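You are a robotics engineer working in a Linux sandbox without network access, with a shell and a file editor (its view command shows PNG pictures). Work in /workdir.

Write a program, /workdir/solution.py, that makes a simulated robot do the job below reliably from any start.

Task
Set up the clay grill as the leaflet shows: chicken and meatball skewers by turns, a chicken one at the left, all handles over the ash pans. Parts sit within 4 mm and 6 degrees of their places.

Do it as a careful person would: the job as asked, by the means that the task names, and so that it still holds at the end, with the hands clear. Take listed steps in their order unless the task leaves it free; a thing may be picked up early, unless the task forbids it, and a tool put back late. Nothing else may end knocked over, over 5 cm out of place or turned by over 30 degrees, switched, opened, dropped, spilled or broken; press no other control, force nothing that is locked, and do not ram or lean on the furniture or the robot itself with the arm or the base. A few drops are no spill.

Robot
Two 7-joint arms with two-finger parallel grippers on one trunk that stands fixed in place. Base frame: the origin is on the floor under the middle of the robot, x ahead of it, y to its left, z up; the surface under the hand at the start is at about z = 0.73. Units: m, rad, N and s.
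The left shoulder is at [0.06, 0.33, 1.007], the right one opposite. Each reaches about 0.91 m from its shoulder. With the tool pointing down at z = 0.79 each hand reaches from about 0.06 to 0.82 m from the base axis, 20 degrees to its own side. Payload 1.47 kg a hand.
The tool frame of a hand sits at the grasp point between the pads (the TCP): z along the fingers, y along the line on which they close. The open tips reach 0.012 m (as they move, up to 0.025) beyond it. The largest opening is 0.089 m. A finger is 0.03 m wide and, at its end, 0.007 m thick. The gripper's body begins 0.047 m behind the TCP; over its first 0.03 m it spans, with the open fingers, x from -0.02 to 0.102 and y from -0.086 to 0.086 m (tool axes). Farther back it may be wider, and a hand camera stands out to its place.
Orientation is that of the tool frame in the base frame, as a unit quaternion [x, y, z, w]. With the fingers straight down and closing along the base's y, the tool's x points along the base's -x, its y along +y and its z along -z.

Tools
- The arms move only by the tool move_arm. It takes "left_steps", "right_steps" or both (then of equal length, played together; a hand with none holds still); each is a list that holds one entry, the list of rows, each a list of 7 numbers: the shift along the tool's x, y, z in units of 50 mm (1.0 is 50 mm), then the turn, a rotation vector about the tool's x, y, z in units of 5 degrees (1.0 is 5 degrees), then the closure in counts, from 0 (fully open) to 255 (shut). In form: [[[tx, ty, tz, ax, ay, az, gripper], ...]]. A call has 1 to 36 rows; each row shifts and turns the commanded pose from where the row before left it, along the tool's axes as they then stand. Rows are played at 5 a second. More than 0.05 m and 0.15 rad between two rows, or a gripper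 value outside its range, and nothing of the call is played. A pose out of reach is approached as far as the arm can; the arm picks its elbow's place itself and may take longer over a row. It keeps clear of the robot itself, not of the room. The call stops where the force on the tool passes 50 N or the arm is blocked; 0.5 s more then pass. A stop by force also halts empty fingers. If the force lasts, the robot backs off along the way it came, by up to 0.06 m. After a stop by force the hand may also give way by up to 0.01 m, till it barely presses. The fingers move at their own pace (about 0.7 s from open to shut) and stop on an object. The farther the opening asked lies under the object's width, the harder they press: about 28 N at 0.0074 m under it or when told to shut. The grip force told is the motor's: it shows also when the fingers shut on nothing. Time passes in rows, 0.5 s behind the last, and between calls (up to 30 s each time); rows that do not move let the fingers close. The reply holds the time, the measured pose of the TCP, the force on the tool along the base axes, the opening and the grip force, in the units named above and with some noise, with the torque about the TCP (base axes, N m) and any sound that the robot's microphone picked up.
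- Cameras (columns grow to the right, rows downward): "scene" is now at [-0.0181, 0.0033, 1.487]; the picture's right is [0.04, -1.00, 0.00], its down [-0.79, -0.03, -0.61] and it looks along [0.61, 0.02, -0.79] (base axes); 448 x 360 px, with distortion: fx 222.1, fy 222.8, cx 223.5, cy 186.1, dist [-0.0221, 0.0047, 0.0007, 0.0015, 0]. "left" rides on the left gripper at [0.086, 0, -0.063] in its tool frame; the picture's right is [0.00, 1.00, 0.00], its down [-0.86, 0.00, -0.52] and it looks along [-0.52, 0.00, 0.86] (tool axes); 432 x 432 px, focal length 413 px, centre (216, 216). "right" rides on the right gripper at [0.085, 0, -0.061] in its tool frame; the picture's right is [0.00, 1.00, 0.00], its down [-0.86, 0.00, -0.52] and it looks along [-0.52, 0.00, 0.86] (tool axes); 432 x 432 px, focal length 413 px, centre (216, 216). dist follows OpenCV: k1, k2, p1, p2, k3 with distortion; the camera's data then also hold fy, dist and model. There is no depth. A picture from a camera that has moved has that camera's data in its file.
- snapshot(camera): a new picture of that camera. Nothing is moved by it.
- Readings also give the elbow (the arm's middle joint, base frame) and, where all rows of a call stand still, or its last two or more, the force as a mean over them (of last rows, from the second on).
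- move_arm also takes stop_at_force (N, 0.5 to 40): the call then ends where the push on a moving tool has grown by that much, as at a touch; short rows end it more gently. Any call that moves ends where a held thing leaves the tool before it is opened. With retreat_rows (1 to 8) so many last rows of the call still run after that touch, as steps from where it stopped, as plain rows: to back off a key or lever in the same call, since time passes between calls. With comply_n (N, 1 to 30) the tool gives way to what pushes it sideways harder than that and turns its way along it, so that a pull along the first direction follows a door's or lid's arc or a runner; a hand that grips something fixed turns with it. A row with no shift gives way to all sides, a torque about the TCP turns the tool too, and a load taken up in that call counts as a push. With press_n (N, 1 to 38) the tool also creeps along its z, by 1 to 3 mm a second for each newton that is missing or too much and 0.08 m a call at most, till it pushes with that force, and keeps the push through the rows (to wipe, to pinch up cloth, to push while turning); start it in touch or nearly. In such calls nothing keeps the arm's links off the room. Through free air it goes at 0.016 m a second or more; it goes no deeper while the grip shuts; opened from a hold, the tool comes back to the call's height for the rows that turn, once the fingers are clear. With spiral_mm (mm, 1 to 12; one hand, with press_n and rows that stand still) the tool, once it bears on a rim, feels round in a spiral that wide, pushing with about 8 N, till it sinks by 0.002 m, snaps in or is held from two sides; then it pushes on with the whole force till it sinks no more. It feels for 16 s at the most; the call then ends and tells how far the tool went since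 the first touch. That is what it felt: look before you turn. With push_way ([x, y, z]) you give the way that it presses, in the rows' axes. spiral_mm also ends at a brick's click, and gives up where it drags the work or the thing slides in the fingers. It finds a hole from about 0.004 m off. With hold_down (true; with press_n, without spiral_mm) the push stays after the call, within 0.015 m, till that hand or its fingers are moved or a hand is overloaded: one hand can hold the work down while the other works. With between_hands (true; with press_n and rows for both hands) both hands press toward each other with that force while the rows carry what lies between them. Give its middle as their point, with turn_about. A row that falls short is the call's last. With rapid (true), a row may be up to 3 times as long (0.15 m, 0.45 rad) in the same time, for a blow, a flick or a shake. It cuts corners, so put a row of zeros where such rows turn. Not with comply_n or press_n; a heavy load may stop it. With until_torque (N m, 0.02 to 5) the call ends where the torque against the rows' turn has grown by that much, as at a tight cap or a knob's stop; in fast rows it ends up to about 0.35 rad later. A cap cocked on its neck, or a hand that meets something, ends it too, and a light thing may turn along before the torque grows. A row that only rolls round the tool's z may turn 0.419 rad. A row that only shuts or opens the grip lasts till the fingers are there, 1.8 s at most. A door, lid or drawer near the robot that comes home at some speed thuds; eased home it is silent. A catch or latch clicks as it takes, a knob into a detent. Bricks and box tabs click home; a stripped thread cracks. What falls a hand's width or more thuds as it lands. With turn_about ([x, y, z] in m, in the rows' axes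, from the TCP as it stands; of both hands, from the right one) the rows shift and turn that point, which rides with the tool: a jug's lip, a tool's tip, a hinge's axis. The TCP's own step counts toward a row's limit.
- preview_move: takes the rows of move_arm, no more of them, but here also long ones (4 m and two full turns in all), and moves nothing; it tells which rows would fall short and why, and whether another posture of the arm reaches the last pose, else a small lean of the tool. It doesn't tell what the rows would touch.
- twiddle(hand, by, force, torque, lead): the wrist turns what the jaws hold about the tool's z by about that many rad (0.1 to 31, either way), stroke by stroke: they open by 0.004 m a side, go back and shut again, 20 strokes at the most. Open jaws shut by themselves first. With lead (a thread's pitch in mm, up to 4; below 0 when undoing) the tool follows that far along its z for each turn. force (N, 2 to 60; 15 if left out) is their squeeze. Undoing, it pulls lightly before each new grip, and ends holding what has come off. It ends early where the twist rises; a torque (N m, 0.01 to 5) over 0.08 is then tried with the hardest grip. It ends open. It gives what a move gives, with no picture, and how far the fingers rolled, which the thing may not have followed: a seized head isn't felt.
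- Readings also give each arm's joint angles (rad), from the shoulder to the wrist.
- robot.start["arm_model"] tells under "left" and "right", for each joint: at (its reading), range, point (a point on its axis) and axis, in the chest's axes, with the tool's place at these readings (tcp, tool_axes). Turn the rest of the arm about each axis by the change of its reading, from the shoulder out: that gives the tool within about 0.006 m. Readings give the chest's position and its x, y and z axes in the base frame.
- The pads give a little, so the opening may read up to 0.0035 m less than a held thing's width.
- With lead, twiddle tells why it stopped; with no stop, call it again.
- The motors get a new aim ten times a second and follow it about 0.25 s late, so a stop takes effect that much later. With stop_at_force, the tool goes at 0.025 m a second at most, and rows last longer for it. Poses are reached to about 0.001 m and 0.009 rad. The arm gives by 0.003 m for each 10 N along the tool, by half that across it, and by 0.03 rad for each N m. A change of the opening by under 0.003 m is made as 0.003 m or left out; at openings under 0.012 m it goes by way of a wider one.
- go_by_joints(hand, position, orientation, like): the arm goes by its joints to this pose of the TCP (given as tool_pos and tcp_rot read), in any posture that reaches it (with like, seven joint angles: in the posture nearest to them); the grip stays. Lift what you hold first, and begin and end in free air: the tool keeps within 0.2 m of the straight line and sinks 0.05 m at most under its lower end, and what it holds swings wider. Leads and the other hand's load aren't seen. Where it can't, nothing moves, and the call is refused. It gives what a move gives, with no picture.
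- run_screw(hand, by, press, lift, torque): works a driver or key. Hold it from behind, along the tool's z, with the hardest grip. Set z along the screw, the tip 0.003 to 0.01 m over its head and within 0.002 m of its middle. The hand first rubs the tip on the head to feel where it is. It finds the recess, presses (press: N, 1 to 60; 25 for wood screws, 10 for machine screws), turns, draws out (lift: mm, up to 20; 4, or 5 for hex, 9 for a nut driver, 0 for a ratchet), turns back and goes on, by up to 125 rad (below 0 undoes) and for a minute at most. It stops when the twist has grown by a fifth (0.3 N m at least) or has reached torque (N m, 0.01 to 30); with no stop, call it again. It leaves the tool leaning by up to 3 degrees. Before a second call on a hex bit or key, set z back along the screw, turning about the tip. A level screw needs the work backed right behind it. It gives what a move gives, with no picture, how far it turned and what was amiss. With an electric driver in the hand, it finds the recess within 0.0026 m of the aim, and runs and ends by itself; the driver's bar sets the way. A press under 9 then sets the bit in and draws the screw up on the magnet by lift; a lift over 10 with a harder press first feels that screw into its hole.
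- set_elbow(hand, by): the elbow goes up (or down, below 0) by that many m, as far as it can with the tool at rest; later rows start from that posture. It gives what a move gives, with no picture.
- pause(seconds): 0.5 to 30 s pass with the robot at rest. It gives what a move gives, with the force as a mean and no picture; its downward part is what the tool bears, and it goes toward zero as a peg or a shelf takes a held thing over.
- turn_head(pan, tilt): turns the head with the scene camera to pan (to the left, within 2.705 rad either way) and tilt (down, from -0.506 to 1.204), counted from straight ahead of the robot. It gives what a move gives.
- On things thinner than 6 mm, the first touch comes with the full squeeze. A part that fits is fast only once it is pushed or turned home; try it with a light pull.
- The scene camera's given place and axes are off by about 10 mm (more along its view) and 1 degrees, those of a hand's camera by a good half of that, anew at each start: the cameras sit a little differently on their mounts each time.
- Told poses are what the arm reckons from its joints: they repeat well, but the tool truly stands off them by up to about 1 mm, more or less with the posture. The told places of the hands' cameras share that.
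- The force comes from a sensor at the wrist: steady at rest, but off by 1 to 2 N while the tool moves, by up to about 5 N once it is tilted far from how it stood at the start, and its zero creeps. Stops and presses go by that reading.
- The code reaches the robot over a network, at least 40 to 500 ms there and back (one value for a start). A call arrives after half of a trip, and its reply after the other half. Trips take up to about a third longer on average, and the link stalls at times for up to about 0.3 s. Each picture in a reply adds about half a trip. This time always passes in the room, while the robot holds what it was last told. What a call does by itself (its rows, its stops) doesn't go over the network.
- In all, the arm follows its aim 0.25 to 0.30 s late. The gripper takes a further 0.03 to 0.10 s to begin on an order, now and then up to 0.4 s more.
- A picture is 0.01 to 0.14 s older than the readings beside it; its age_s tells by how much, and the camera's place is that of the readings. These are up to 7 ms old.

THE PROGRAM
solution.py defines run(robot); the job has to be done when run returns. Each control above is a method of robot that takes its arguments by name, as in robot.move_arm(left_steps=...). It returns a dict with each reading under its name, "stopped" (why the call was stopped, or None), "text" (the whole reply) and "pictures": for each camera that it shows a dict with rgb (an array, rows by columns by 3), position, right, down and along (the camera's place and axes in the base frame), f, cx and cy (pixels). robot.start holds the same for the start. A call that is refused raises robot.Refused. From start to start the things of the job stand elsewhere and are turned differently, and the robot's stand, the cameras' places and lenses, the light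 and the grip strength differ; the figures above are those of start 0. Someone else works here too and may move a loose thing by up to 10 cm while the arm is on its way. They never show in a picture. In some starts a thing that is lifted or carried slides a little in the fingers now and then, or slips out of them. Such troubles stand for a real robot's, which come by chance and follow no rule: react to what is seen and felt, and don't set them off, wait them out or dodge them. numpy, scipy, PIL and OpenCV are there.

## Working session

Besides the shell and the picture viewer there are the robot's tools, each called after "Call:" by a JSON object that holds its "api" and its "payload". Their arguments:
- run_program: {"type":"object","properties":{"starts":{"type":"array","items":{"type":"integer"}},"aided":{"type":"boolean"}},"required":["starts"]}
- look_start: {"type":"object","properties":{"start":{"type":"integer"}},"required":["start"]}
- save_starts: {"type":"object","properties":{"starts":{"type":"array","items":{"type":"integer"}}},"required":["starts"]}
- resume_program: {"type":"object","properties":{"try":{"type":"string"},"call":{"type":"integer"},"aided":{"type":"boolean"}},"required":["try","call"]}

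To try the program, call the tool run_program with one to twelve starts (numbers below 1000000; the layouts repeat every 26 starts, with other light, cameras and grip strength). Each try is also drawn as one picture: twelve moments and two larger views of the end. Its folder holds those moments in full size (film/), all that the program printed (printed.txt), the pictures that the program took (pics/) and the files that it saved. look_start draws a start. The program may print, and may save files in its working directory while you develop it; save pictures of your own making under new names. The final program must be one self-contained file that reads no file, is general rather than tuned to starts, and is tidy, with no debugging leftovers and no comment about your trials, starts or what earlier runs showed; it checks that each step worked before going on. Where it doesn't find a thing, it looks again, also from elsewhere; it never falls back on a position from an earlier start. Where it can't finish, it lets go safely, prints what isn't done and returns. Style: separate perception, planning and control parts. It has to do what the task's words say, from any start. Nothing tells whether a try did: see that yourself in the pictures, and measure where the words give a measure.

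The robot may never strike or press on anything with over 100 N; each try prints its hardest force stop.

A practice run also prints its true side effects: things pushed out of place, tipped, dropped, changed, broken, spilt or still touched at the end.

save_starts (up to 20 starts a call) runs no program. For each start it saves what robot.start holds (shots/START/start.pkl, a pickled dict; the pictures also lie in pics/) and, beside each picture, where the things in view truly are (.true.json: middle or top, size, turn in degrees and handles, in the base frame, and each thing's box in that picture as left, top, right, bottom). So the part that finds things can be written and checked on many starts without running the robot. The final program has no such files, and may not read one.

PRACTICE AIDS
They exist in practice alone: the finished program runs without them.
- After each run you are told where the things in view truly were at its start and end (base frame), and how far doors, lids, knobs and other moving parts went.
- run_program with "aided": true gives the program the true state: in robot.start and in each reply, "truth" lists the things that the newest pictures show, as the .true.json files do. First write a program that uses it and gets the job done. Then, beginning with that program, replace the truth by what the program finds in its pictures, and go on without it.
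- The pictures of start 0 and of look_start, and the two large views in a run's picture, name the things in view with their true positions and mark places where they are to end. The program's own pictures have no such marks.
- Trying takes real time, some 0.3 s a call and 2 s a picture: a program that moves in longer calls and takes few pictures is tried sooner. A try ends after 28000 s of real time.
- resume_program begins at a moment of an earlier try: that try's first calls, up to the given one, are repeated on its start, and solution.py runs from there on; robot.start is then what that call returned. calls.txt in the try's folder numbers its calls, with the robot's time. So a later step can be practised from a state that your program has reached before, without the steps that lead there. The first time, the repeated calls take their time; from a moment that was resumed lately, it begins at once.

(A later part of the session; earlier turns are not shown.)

```bash
cd /workdir; grep -h 'calibrated' runs/02[146]_start*/log.txt | sed 's/.*calibrated//; s/array//; s/np.float64//' | awk '{print $NF}' | tr -d '()' | sort -n | awk '{printf "%.2f ",$1}'; echo; grep -h 'calibrated\|thing grill' runs/026_start76/log.txt | cut -c1-180; grep 'fit grill' runs/026_start76/log.txt | awk '{print $(NF-14), $(NF-13), $(NF-12),$(NF-11),$(NF-10),$(NF-5),$(NF-4),$NF}' | head -0; python3 dev/ls.py 026_start76 | cut -c1-150; cd dev; python3 rp.py 026_start76 3 1.3 22 24 25 47 50 53
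```

```text
0.86 0.87 0.88 0.88 0.88 0.89 0.89 0.89 0.89 0.89 0.89 0.90 0.90 0.90 0.90 0.90 0.90 0.90 0.91 0.91 0.91 0.91 0.91 0.92 0.92 0.92 0.92 0.92 0.92 0.92 0.92 0.92 0.92 0.92 0.92 0.92 0.92 0.92 0.92 0.92 0.93 0.93 0.93 0.93 0.93 0.93 0.93 0.93 0.93 0.93 0.93 0.93 0.93 0.93 0.94 0.94 0.94 0.94 0.94 0.94 0.94 0.95 0.95 0.95 0.95 0.95 0.95 0.95 0.96 0.96 0.96 0.96 
[ 40   60.7] calibrated [1.8 -5.2 3.4 -0.5 0.5 -0.0] (array([622.0, 32.6, 731.8, 0.0, 0.0, 2.1]), np.float64(0.922585794094174))
[ 54   86.1] calibrated [1.6 -4.4 -1.9 -0.3 0.4 0.2] (array([622.3, 30.3, 729.4, 0.0, 0.0, 1.8]), np.float64(0.9076506955177743))
[ 54   86.1]   thing grill [622.3 30.3 729.4 0.0 0.0 1.8]
== 026_start76

#54 left ash pan | l d c1.0 w16 v17:88 v18:86(0.4 0.2 0.1 0.1 -1.9 0.2) G:0w0 f[-2.6 -0.4 -0.8] G:89 v19:82
#71 right ash pan | r d c0.9 w16 v20:71 v21:90 G:0w0 f[-1.9 0 0.5] G:69 v22:89
#90 right fire grate | r d c0.1 w45 v23:57 v24:69 v24:69 v24:70 G:68(-1.6 -1.2 0 0 0 0) f[1.2 0.4 2.9] G:72 v25:86(1.6 -2.5 0 0 0 -0.2) CHECK right fi
#144 left fire grate | l d c0.8 w45 v33:77 v34:76 G:96(-1.0 -1.6 0 0 0 -0.1) G:81(-0.8 -1.6 0 0 0 -0.2) v35:83
#162 coal 1 | l s c0.7 w33 v36:83 | l d c3.2 w51.5 v37:100 v38:97(0.1 0.2 4.5 0 -0.2 0) G:86 T[-0.6 -0.3 1.6] G:87 v39:95
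#194 coal 2 | l d c3.4 w51.5 v40:96 v41:93 G:88 G:88 v42:88
#211 coal 3 | l d c3.7 w51.5 v43:100 v44:95 G:88 f[0.2 -0.6 1.6] G:87 v45:96
#229 coal 4 | r d c3.9 w51.5 v46:54(-1.8 1.9 0 0 0 0.8) v47:85(-2.0 0.1 3.1 0 0 0) G:70(-2.9 2.5 0 0 0 0.1) G:88(-0.9 2.0 0 0 0 0.2) v48:96
#247 coal 5 | r d c3.2 w51.5 v49:90 v50:90 G:43w.47 T[0.2 0.5 2.7] G:76w.48(1.8 0.1 0 0 0 0) v51:88
#266 coal 6 | noplan !!shove False 4s (array([774.3, -26.2, 778.2, 30, -8.0, 101.5] G:79 FOUND [charcoal stick, [763.8, -80, 730, 0, 0, -20.3]] droppe
#336 rear rail G:77 FOUND [skewer rail, [473.2, -132.3, 730, 0, 0, 3.5]] dropped [skewer rail] | l d c1.8 w12 v65:92(-0.8 -2.4 0 0 0 -0.2) v66:99 G:88
#361 front rail G:85 FOUND [skewer rail, [382.2, 85.4, 730, 0, 0, 17.9]] dropped [skewer rail] | l d c1.7 w12 v70:93 v71:95 G:98 G:81 v72:97
#384 chicken 1 | l d c1.1 w10 v73:99 v74:83 G:91 G:81 v75:74
#401 chicken 3 | l d c1.2 w10 v76:99 v77:89 G:93 G:84 v78:91
#418 chicken 5 | l d c1.2 w10 v79:98 v80:88 G:82 G:86 v81:92
#435 meatball 2 | r d c1.3 w10 v82:97 v83:87 G:79w.50 G:63w.37(0.7 1.8 0 0 0 0.2) G:83 v87:96
#463 meatball 4 | r d c1.2 w10 v88:99 v89:88(-0.9 -0.2 0.7 0 -1.7 -0.2) G:90(-1.8 0.7 0 0 0 0) G:81 v90:89
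#480 meatball 6 | r d c1.1 w10 v91:99 v92:89 G:78 G:84 v93:78 !!The grill is set up.
```

View /tmp/m.png

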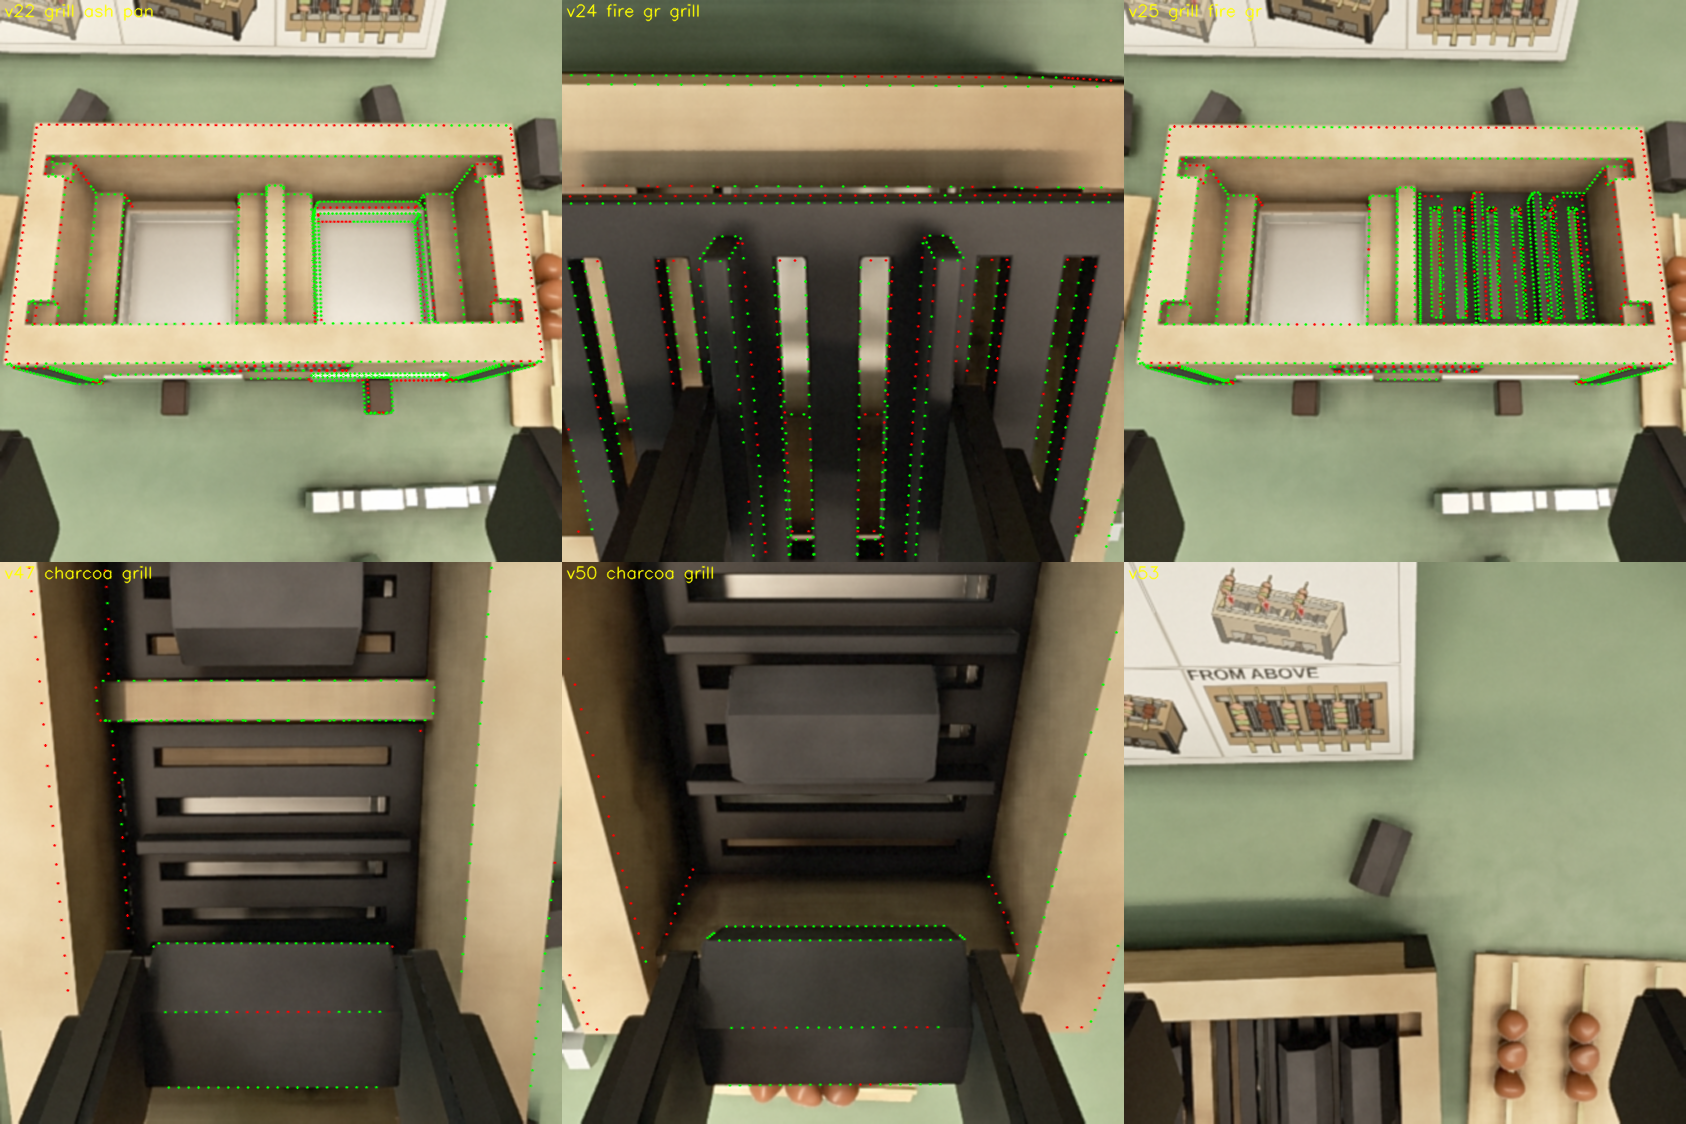

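```bash
cd /workdir; ls; wc -l src/*.py
```

```text
dev
pics
runs
shots
solution.py
src
start0
tmp
  151 src/a_geometry.py
  179 src/b_shapes.py
  350 src/c_perception.py
  434 src/d_planning.py
  166 src/e_control.py
  225 src/f_scout.py
  262 src/g_job.py
 1767 total
```

```bash
cd /workdir; cat src/d_planning.py
```

```text
# ------------------------------------------------------------------------------------------------
# Planning
# ------------------------------------------------------------------------------------------------

POINT_DOWN = turn(x=180)
WRIST_NEAREST, WRIST_REACH = 185.0, 643.0
WRIST_BACK, WRIST_ASIDE, WRIST_RADIUS = 247.0, 76.0, 55.0
RELEASE_PLAY = 7.0
SEAT_SHIFT, SEAT_TURN = 3.0, 4.0
SHOVE_LEANS = sorted(product((0, 8, -8, 17, -17, 30, -30), repeat=2), key=norm) + [(0, -42), (42, 0), (-42, 0)]
PAD_POINTS = np.array(list(product(np.linspace(-15.5, 15.5, 32), [0], -np.arange(40))))


@dataclass
class Seat:
    """A part's place, and the poses through which it gets there.

    The first two poses of way are in free air, the last is the place. push is the force that ends
    the way. The arm aims beyond the place by overshoot, and may end short of it by slack.
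    """
    name: str
    shape: Shape
    way: list
    push: float
    overshoot: float = 0.7
    slack: float = 2.8

    @property
    def pose(self):
        return self.way[-1]

    @property
    def way_out(self):
        return (self.way[0] - self.pose)[:3, 3]

    def moved(self, before, after=np.eye(4)):
        return replace(self, way=[before @ pose @ after for pose in self.way])

    def nearest(self, pose):
        """Of the poses in which a part fills this seat, the nearest to that one."""
        return min((self.pose @ same for same in self.shape.alike), key=lambda place: norm(place - pose))

    def holds(self, part):
        middle = shift(*self.shape.middle)
        off = step_of(inv(self.nearest(part.pose) @ middle) @ part.pose @ middle)
        return norm(off[:3]) < SEAT_SHIFT and norm(off[3:]) < SEAT_TURN


def leaflet_steps():
    """The seats in the grill's frame, in the leaflet's order."""
    def seat(name, shape, place, push, *offsets):
        way = [shift(*place) @ pose_of(np.r_[offset, np.zeros(6 - len(offset))]) for offset in (*offsets, ())]
        return Seat(name, shape, way, push)

    def pan(name, side):
        slide = seat(name, PAN, (-75, 67 * side, 36.4), 8, (-148, 0, 0), (-132, 0, 0), (-6, 0, 0))
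        return replace(slide, overshoot=2.0)

    def grate(name, side):
        """The front edge goes in first; the walls then guide the grate past the rim and the divider."""
        return seat(name, GRATE, (0, 67 * side, 60), 10, (0, 0, 74), (2.5, -5 * side, 68, 0, -8),
                    (2.5, -5 * side, 57, 0, -8), (-1, -5 * side, 55, 0, -8), (-1, -5 * side, 42, 0, -8),
                    (0, 0.7 * side, 24), (0, 0.7 * side, 9), (0, 0, 4))

    def rail(name, side):
        """The left end slides along the wall into its pocket, then the right end follows."""
        return seat(name, RAIL, (46 * side, 0, 105), 10, (0, 0, 28), (-3 * side, -17, 21, -2.4),
                    (-3 * side, -17, 10.8, -2.4), (0.8 * side, -17, 10.8, -2.4), (0.8 * side, 0.5, 10.8, -2.4),
                    (0.6 * side, 0.5, 3.5))

    steps = [pan("left ash pan", 1), pan("right ash pan", -1)]
    steps += [grate("right fire grate", -1), grate("left fire grate", 1)]
    lanes = [side * (67 + y) for side in (1, -1) for y in (0, 40.3, -40.3)]
    steps += [seat(f"charcoal stick {i + 1}", COAL, (0, y, 66.8), 5, (0, 0, 62), (0, 0, 22), (0, 0, 5))
              for i, y in enumerate(lanes)]
    steps += [rail("rear rail", 1), rail("front rail", -1)]
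    for first, shape in enumerate(SKEWERS):
        steps += [seat(f"{shape.name} in notch {i + 1}", shape, (0, NOTCHES[i], 121 - SKEWER_AXIS), 3,
                       (0, 0, 30), (0, 0, 15), (0, 0, 5)) for i in range(first, 6, 2)]
    return steps


def perches():
    """Seats on the front rim, in the grill's frame, for a rail that has fallen on its side.

    The hand lies level to stand it there, holds it by the end that juts out, and draws off forward.
    """
    way = ((-70, 0, 10), (0, 0, 10), (0, 0, 5), (0, 0, 0))
    return [Seat("rim", RAIL, [shift(-64, y, 115) @ shift(*offset) for offset in way], 3) for y in (128, -128)]


def table_seat(shape, pose):
    return Seat("free spot", shape, [shift(z=height) @ pose for height in (34, 20, 8, 0)], 4, slack=14)


@dataclass
class Grasp:
    """The tool's pose in a part's frame as it comes and once it holds, and the room between the fingers."""
    approach: np.ndarray
    hold: np.ndarray
    width: float
    span: float
    cost: float


def pinch(cost, width, yaw, tilt, floor, face, along=0.0, front=None, roll=0.0, skew=0.0):
    """A grasp whose fingers reach down to the height floor.

    The patch of the pads between the two heights of face is centred at along, unless front tells
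    where their front edge stands. With roll or skew the hand comes turned about the patch, and the
    part lines up with the fingers as they shut.
    """
    lean = turn(y=-tilt) @ POINT_DOWN
    pad = carry(lean, PAD_POINTS + UP * fingertip(width))
    height = floor - pad[:, 2].min()
    patch_x = pad[(pad[:, 2] + height > face[0]) & (pad[:, 2] + height < face[1]), 0].mean()
    ahead = along - patch_x if front is None else front - pad[:, 0].max()
    hold = turn(z=yaw) @ shift(ahead, 0, height) @ lean
    pivot = turn(z=yaw) @ shift(ahead + patch_x, 0, np.mean(face))
    span = width / np.cos(np.radians(skew)) + 32 * np.tan(np.radians(abs(skew)))
    cost += abs(roll) / 6 + abs(skew) / 6
    return Grasp(pivot @ turn(z=skew) @ turn(x=roll) @ inv(pivot) @ hold, hold, width, span, cost)


def all_grasps():
    pan = [pinch(tilt / 20 + (floor - 2.5) / 2, 16, 0, tilt, floor, (5, 21), front=-4.8)
           for tilt in (10, 15, 20, 25, 30, 40) for floor in (2.5, 7, 11)]
    grate = [pinch(abs(tilt - 10) / 20 + abs(along) / 10 + abs(roll) / 2, 45, 0, tilt, 8.5 + abs(roll) / 2.5,
                   (6, 20), along, roll=roll)
             for tilt in (-15, 0, 10, 18, 25, 32, 40, 48) for along in (0, 10, -10, -20) for roll in (0, 7, -7)]
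    # A grate is too wide to line up with the fingers.
    grate = [replace(grasp, hold=grasp.approach) for grasp in grate]
    coal = [pinch(abs(tilt) / 20 + floor / 10, 51.5, 90, tilt, floor, (0, 28))
            for tilt in (0, 10, -10, 20, -20) for floor in (10, 13, 16)]
    coal += [pinch(1 + abs(tilt) / 20 + abs(along) / 8, 51.5, 90, tilt, 4, (0, 28), along)
             for tilt in (20, -20, 30, -30, 45, -45, 58, -58) for along in (0, -6 * np.sign(tilt))]
    coal += [pinch(abs(tilt) / 30 + (abs(along) + floor) / 10, 33, 0, tilt, floor, (13, 16), along, None, roll, skew)
             for tilt in (-12, 0, 6, 12, 20, 30, 40, 50) for along in (0, 8, -8, 16, -16)
             for roll, floor in ((0, 3), (0, 11), (6, 10), (-6, 10), (12, 8.5), (-12, 8.5))
             for skew in (0, 15, -15, 28, -28) if not skew or (abs(along) < 10 and tilt < 25)]
    rail = [pinch(abs(tilt) / 10 + abs(along) / 12, 12, 90, tilt, 12.5, (0, 22), along, roll=roll)
            for tilt in (0, 8, -8, 16, -16) for along in (0, 44, -44) for roll in (0, 8, -8, 16, -16)]
    fallen = [pinch(abs(tilt) / 10, 22, yaw, tilt, 2.5 + abs(roll) / 3, (0, 12), along, roll=roll)
              for yaw in (90, -90) for tilt in (0, 14, -14) for along in (44, -44) for roll in (0, 8, -8)]
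    back = inv(RAIL.rests[1])
    rail += [replace(grasp, approach=back @ grasp.approach, hold=back @ grasp.hold) for grasp in fallen]
    skewer = [pinch(tilt / 20, 10, 0, tilt, 3 + abs(roll) / 6, (6.6, 10.6), -89, -79 if tilt < 15 else None, roll)
              for tilt in (0, 10, 22, 34, 45) for roll in (0, 7, -7, 14, -14)]
    families = {PAN: pan, GRATE: grate, COAL: coal, RAIL: rail, CHICKEN: skewer, MEATBALLS: skewer}
    return {shape: sorted(grasps, key=lambda grasp: grasp.cost) for shape, grasps in families.items()}


GRASPS = all_grasps()


def stance_of(tool):
    """A tool pose as position, lean about x and y, and yaw. The arm can move straight in these."""
    axis = np.cross(-UP, tool[:3, 2])
    lean = axis / max(norm(axis), 1e-9) * np.degrees(np.arccos(np.clip(-tool[2, 2], -1, 1)))
    return np.r_[tool[:3, 3], lean[:2], yaw_of(turn(*-lean) @ tool)]


def tool_at(stance):
    return pose_of([*stance[:5], 0]) @ turn(z=stance[5]) @ POINT_DOWN


def clearance(solid, pose, things, limit, floor=-2.0):
    """How far the solid at that pose stays from the things, up to the limit; -1 if it is under the floor."""
    points = carry(pose, solid.frame_points)
    low, high = points.min(0) - limit, points.max(0) + limit
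    gap = limit if points[:, 2].min() > TABLE_Z + floor else -1.0
    for thing in things:
        other = thing.shape.solid
        corners = thing.corners
        if gap > 0 and (corners.min(0) < high).all() and (corners.max(0) > low).all():
            gap = min(other.gap_to(carry(inv(thing.pose), points), gap), solid.gap_to(carry(inv(pose), corners), gap))
    return gap


@dataclass
class Pickup:
    """A way to take hold of a thing: the tool's pose in its frame before and after the fingers shut."""
    approach: np.ndarray
    hold: np.ndarray
    width: float
    opening: float
    cost: float


@dataclass
class Transfer:
    pickup: Pickup
    goal: Seat
    cost: float


class Planner:
    """Finds poses and ways that one arm can reach and that keep clear of the things.

    misses holds the tool poses of grasps that led to trouble; other grasps are then preferred.
    """

    def __init__(self, shoulder, things):
        self.shoulder, self.things, self.misses = shoulder, things, []

    def wrist(self, tool):
        axis = tool[:3, 2]
        flange = tool[:3, 3] - WRIST_BACK * axis
        aside = (self.shoulder - flange) - (self.shoulder - flange) @ axis * axis
        return flange + WRIST_ASIDE * aside / max(norm(aside), 1.0)

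    def overreach(self, tool):
        return norm(self.wrist(tool) - self.shoulder) - WRIST_REACH

    def bearing(self, point):
        return np.degrees(np.arctan2(*(point - self.shoulder)[1::-1]))

    def twist(self, tool):
        return abs(stance_of(tool)[5] - self.bearing(tool[:3, 3]))

    def room(self, tool, opening, limit, leave_out=None):
        """The clearance of the hand and the wrist at that pose; -1 if it is out of reach."""
        wrist = self.wrist(tool)
        if not WRIST_NEAREST < norm(wrist - self.shoulder) <= WRIST_REACH or self.twist(tool) > 140:
            return -1.0
        things = [thing for thing in self.things if thing is not leave_out]
        forearm = np.linspace(wrist, wrist + 0.25 * (self.shoulder - wrist), 5)
        gaps = [thing.shape.solid.gap_to(carry(inv(thing.pose), forearm), WRIST_RADIUS + limit) for thing in things]
        gap = min([wrist[2] - TABLE_Z, *gaps]) - WRIST_RADIUS
        return min(gap, clearance(hand_solid(round(opening)), tool, things, limit, floor=1.4))

    def _strain(self, tool, gap):
        return (self.twist(tool) / 100) ** 2 + soft(self.overreach(tool), -25, 0) + 3 * soft(gap, 7, 0) ** 2

    def _passage(self, tool, offset, opening, thing):
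        """The least clearance on the straight way from the tool's pose to that offset."""
        gap = 7.0
        for share in (0, 0.3, 0.6, 1):
            if gap > 0:
                gap = min(gap, self.room(shift(*offset * share) @ tool, opening, gap, thing))
        return gap

    def pickups(self, thing):
        """The best ways to take hold of the thing where it lies, for each width of grasp."""
        found = []
        for grasp, same in product(GRASPS[thing.shape], thing.shape.alike):
            tool = thing.pose @ same @ grasp.approach
            better = sum(pickup.width == grasp.width and pickup.cost < grasp.cost + 1.5 for pickup in found)
            if better >= 16 or tool[2, 2] > -0.45:
                continue
            for play, cost in ((16, 0.0), (8, 0.7), (5, 2.5)):
                gap = self._passage(tool, UP * 45, grasp.span + play, thing)
                if gap > 1.5:
                    cost += grasp.cost + self._strain(tool, gap)
                    cost += 3 * sum(way_length(tool, miss, 8, 9) < 1 for miss in self.misses)
                    found.append(Pickup(same @ grasp.approach, same @ grasp.hold, grasp.width, grasp.span + play, cost))
                if gap > 4 or self.overreach(tool) > 0:
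                    break
        return sorted(found, key=lambda pickup: pickup.cost)

    def transfer(self, thing, seat, pickups=None):
        """The best way to take the thing to the seat in one grasp, or None."""
        best = None
        for pickup in self.pickups(thing) if pickups is None else pickups:
            if best and pickup.cost > best.cost:
                break
            for same in thing.shape.alike:
                tool = seat.pose @ same @ pickup.hold
                gap = self._passage(tool, seat.way_out, pickup.width + RELEASE_PLAY, thing)
                cost = pickup.cost + self._strain(tool, gap)
                if gap > 1.0 and (best is None or cost < best.cost):
                    best = Transfer(pickup, seat.moved(np.eye(4), same), cost)
        return best

    def sidestep(self, thing, tool, width):
        """The level shift, if any, that takes a held thing out from under others before it is lifted."""
        others = [other for other in self.things if other is not thing and other.top > thing.bottom + 8]

        def merit(step):
            moves = [shift(*step + UP * height) for height in range(6, 50, 7)]
            if step.any() and min(self.room(move @ tool, width, 1, thing) for move in moves) < 1:
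                return -np.inf
            return min(clearance(thing.shape.solid, move @ thing.pose, others, 6) for move in moves) - norm(step) / 6

        steps = [turn(z=thing.yaw + heading)[:3, 0] * length for length in (10, 22) for heading in (0, 90, 180, 270)]
        return max([np.zeros(3), *steps], key=merit)

    def free_spots(self, thing, yaw, toward):
        """Poses on the table with room round the thing, the nearest to it and to that point first."""
        others = [other for other in self.things if other is not thing]
        spots = [np.array([x, y, TABLE_Z]) for x in range(390, 730, 30) for y in range(-510, 540, 30)]
        for spot in sorted(spots, key=lambda spot: norm(spot - thing.middle) + norm(spot - toward) / 2):
            pose = shift(*spot) @ turn(z=yaw) @ shift(*-thing.shape.middle[:2])
            if clearance(thing.shape.solid, pose, others, 45) >= 45:
                yield pose

    def free_spot(self, thing, load_pose, width):
        """A seat on the table for the thing that the hand holds."""
        for pose, rest in product(self.free_spots(thing, thing.yaw, self.shoulder), thing.shape.rests):
            if self.room(pose @ rest @ inv(load_pose), width + RELEASE_PLAY, 7, thing) > 1:
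                return table_seat(thing.shape, pose @ rest)
        return None

    def staging(self, thing, seat, finishers, stops=()):
        """A way to put the thing where one of the finishers can take it on: at a stop, or else on the table."""
        pickups = self.pickups(thing)
        others = [other for other in self.things if other is not thing]
        spots = islice(self.free_spots(thing, yaw_of(seat.pose), seat.pose[:3, 3]), 40 if pickups else 0)
        far_first = sorted(stops, key=lambda stop: -norm(stop.pose[:3, 3] - self.shoulder))
        for stop in chain(far_first, (table_seat(thing.shape, pose) for pose in spots)):
            plan = self.transfer(thing, stop, pickups[:8])
            staged = Thing(thing.shape, stop.pose)
            if plan and any(Planner(other.shoulder, others).transfer(staged, seat) for other in finishers):
                return plan
        return None

    def shove(self, thing, on_top):
        """The first and last pose of shut fingers that slide the thing to where it can be taken, or None."""
        ways = [turn(z=thing.yaw + heading)[:3, 0] for heading in range(0, 360, 45 if on_top else 90)]
        slides = [(self._way_to_open(thing, way), way) for way in ways]
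        for distance, forward in sorted(slides, key=lambda slide: slide[0]):
            if distance == np.inf:
                break
            for tool in self._on_top(thing) if on_top else self._behind(thing, forward):
                poses = [shift(*forward * gone) @ tool for gone in np.linspace(0, distance + 4, 5)]
                if all(self._passage(pose, UP * 45, 0, thing) > 1.5 for pose in poses):
                    return tool, poses[-1]
        return None

    def _way_to_open(self, thing, forward):
        """How far the thing has to slide that way before it can be taken."""
        others = [other for other in self.things if other is not thing]
        blocks = [(other, clearance(thing.shape.solid, thing.pose, [other], 2.5) - 0.5)
                  for other in others if other.top > thing.bottom + 1]
        for gone in range(20, 180, 20):
            pose = shift(*forward * gone) @ thing.pose
            if any(clearance(thing.shape.solid, pose, [other], 2) < gap for other, gap in blocks):
                break
            if gone % 40 == 0 and Planner(self.shoulder, others).pickups(Thing(thing.shape, pose)):
                return gone
        return np.inf

    def _behind(self, thing, forward):
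        """Poses of the shut hand with its fingertips just behind the thing, the most central and upright first."""
        aside, height = np.cross(UP, forward), thing.top - thing.bottom
        reach, half_width = (((thing.middle - thing.corners) @ way).max() for way in (forward, aside))
        shares = (0, 0.2, -0.2, 0.5, -0.5, 0.8, -0.8)
        for share, floor, lean, yaw in product(shares, (3, 0.65 * height), SHOVE_LEANS, (0, 90, -90)):
            tool = tool_at([0, 0, 0, *lean, thing.yaw + yaw])
            hand = carry(tool, hand_solid(0).frame_points)
            tip = carry(tool, UP * fingertip(0))
            front = ((hand[hand[:, 2] < hand[:, 2].min() + height - floor] - tip) @ forward).max()
            place = thing.middle - tip - forward * (reach + 4 + front) + aside * share * half_width
            tool = shift(*place[:2], thing.bottom + floor - hand[:, 2].min()) @ tool
            if self.room(tool, 0, 1) > 0:
                yield tool

    def _on_top(self, thing):
        """Poses of the shut hand with its fingertips just over the thing, the most central and upright first."""
        bodies = [carry(thing.pose, body) for body in thing.shape.solid.bodies]
        tops = [body[body[:, 2] > body[:, 2].max() - 3] for body in bodies]
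        points = [point for top in tops for point in (top.mean(0), *(0.6 * top + 0.4 * top.mean(0)))]
        stances = [(*lean, thing.yaw + yaw) for lean in SHOVE_LEANS for yaw in (0, 90, -90)]
        stances += [self.leaning(thing.middle, lean, self.bearing(thing.middle)) for lean in (42, 48, 52, 56)]
        for point, stance in product(sorted(points, key=lambda point: norm(point - thing.middle)), stances):
            tool = tool_at([0, 0, 0, *stance])
            hand = carry(tool, hand_solid(0).corners)
            tool = shift(*point + 2 * UP - hand[hand[:, 2] < hand[:, 2].min() + 1].mean(0)) @ tool
            if self.room(tool, 0, 1) > 0:
                yield tool

    def viewpoint(self, camera, point, distances, stances):
        """A pose from which the camera sees the point; stances are (lean x, lean y, yaw) to try."""
        mount = camera.mount @ camera.error
        leaflets = [inv(thing.pose) for thing in self.things if thing.shape is LEAFLET]
        for stance, distance in product(stances, distances):
            tool = tool_at([0, 0, 0, *stance])
            tool = shift(*point - carry(tool @ mount, UP * distance)) @ tool
            lens = (tool @ mount)[:3, 3]
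            hidden = any(LEAFLET.solid.hides(carry(back, point[None]), carry(back, lens), 0)[0] for back in leaflets)
            if not hidden and self.room(tool, FULL_OPENING, 12) >= 12:
                return tool
        return None

    def leaning(self, point, lean, yaw):
        """The stance with that yaw whose fingers lean away from the shoulder."""
        bearing = np.radians(self.bearing(point))
        return lean * np.sin(bearing), -lean * np.cos(bearing), yaw

    def in_reach(self, tool, spare=0.0):
        """The pose, drawn toward the shoulder as far as is needed to reach it."""
        for _ in range(3):
            inward = (self.shoulder - self.wrist(tool)) * [1, 1, 0]
            tool = shift(*inward / norm(inward) * max(0, self.overreach(tool) + spare)) @ tool
        return tool

    def line(self, start, end, shares):
        first, last = stance_of(start), stance_of(end)
        return [self.in_reach(tool_at(first + (last - first) * share)) for share in shares]

    def route(self, start, goal, opening, load=None, load_pose=None):
        """Corner poses from start to goal. load is a held thing, at load_pose in the tool frame."""
        others = [thing for thing in self.things if thing is not load]

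        def gap(tool):
            hand = self.room(self.in_reach(tool, 0.3), opening, 15, load)
            return min(hand, clearance(load.shape.solid, tool @ load_pose, others, 15)) if load and hand > 0 else hand

        wanted = [np.clip(gap(end) - 1.5, 0.2, 12) for end in (start, goal)]
        best, best_margin = None, -np.inf
        for back, height in product((0, 70), (0, 90, 130, 170, 210, 260, 320)):
            corners = [start, *(self.in_reach(shift(-back, 0, max(0, TABLE_Z + height - end[2, 3])) @ end)
                                for end in (start, goal)), goal]
            margin = np.inf
            for first, last in zip(corners, corners[1:]):
                count = int(way_length(first, last, 14, 5)) + 1
                for tool in self.line(first, last, (np.arange(count) + 0.5) / count):
                    aside = [norm((tool - end)[:2, 3]) + way_length(tool, end, np.inf, 0.5) for end in (start, goal)]
                    margin = min(margin, gap(tool) - min(12, *(w + 0.3 * a for w, a in zip(wanted, aside))))
                    if margin < min(0, best_margin):
                        break
            if margin > best_margin:
                best, best_margin = corners[1:], margin
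            if margin >= 0:
                break
        return best


def way_length(start, end, unit_shift, unit_turn):
    """The way between two tool poses in steps of that shift or that turn, whichever takes more."""
    change = stance_of(end) - stance_of(start)
    return max(norm(change[:3]) / unit_shift, norm(change[3:]) / unit_turn)
```

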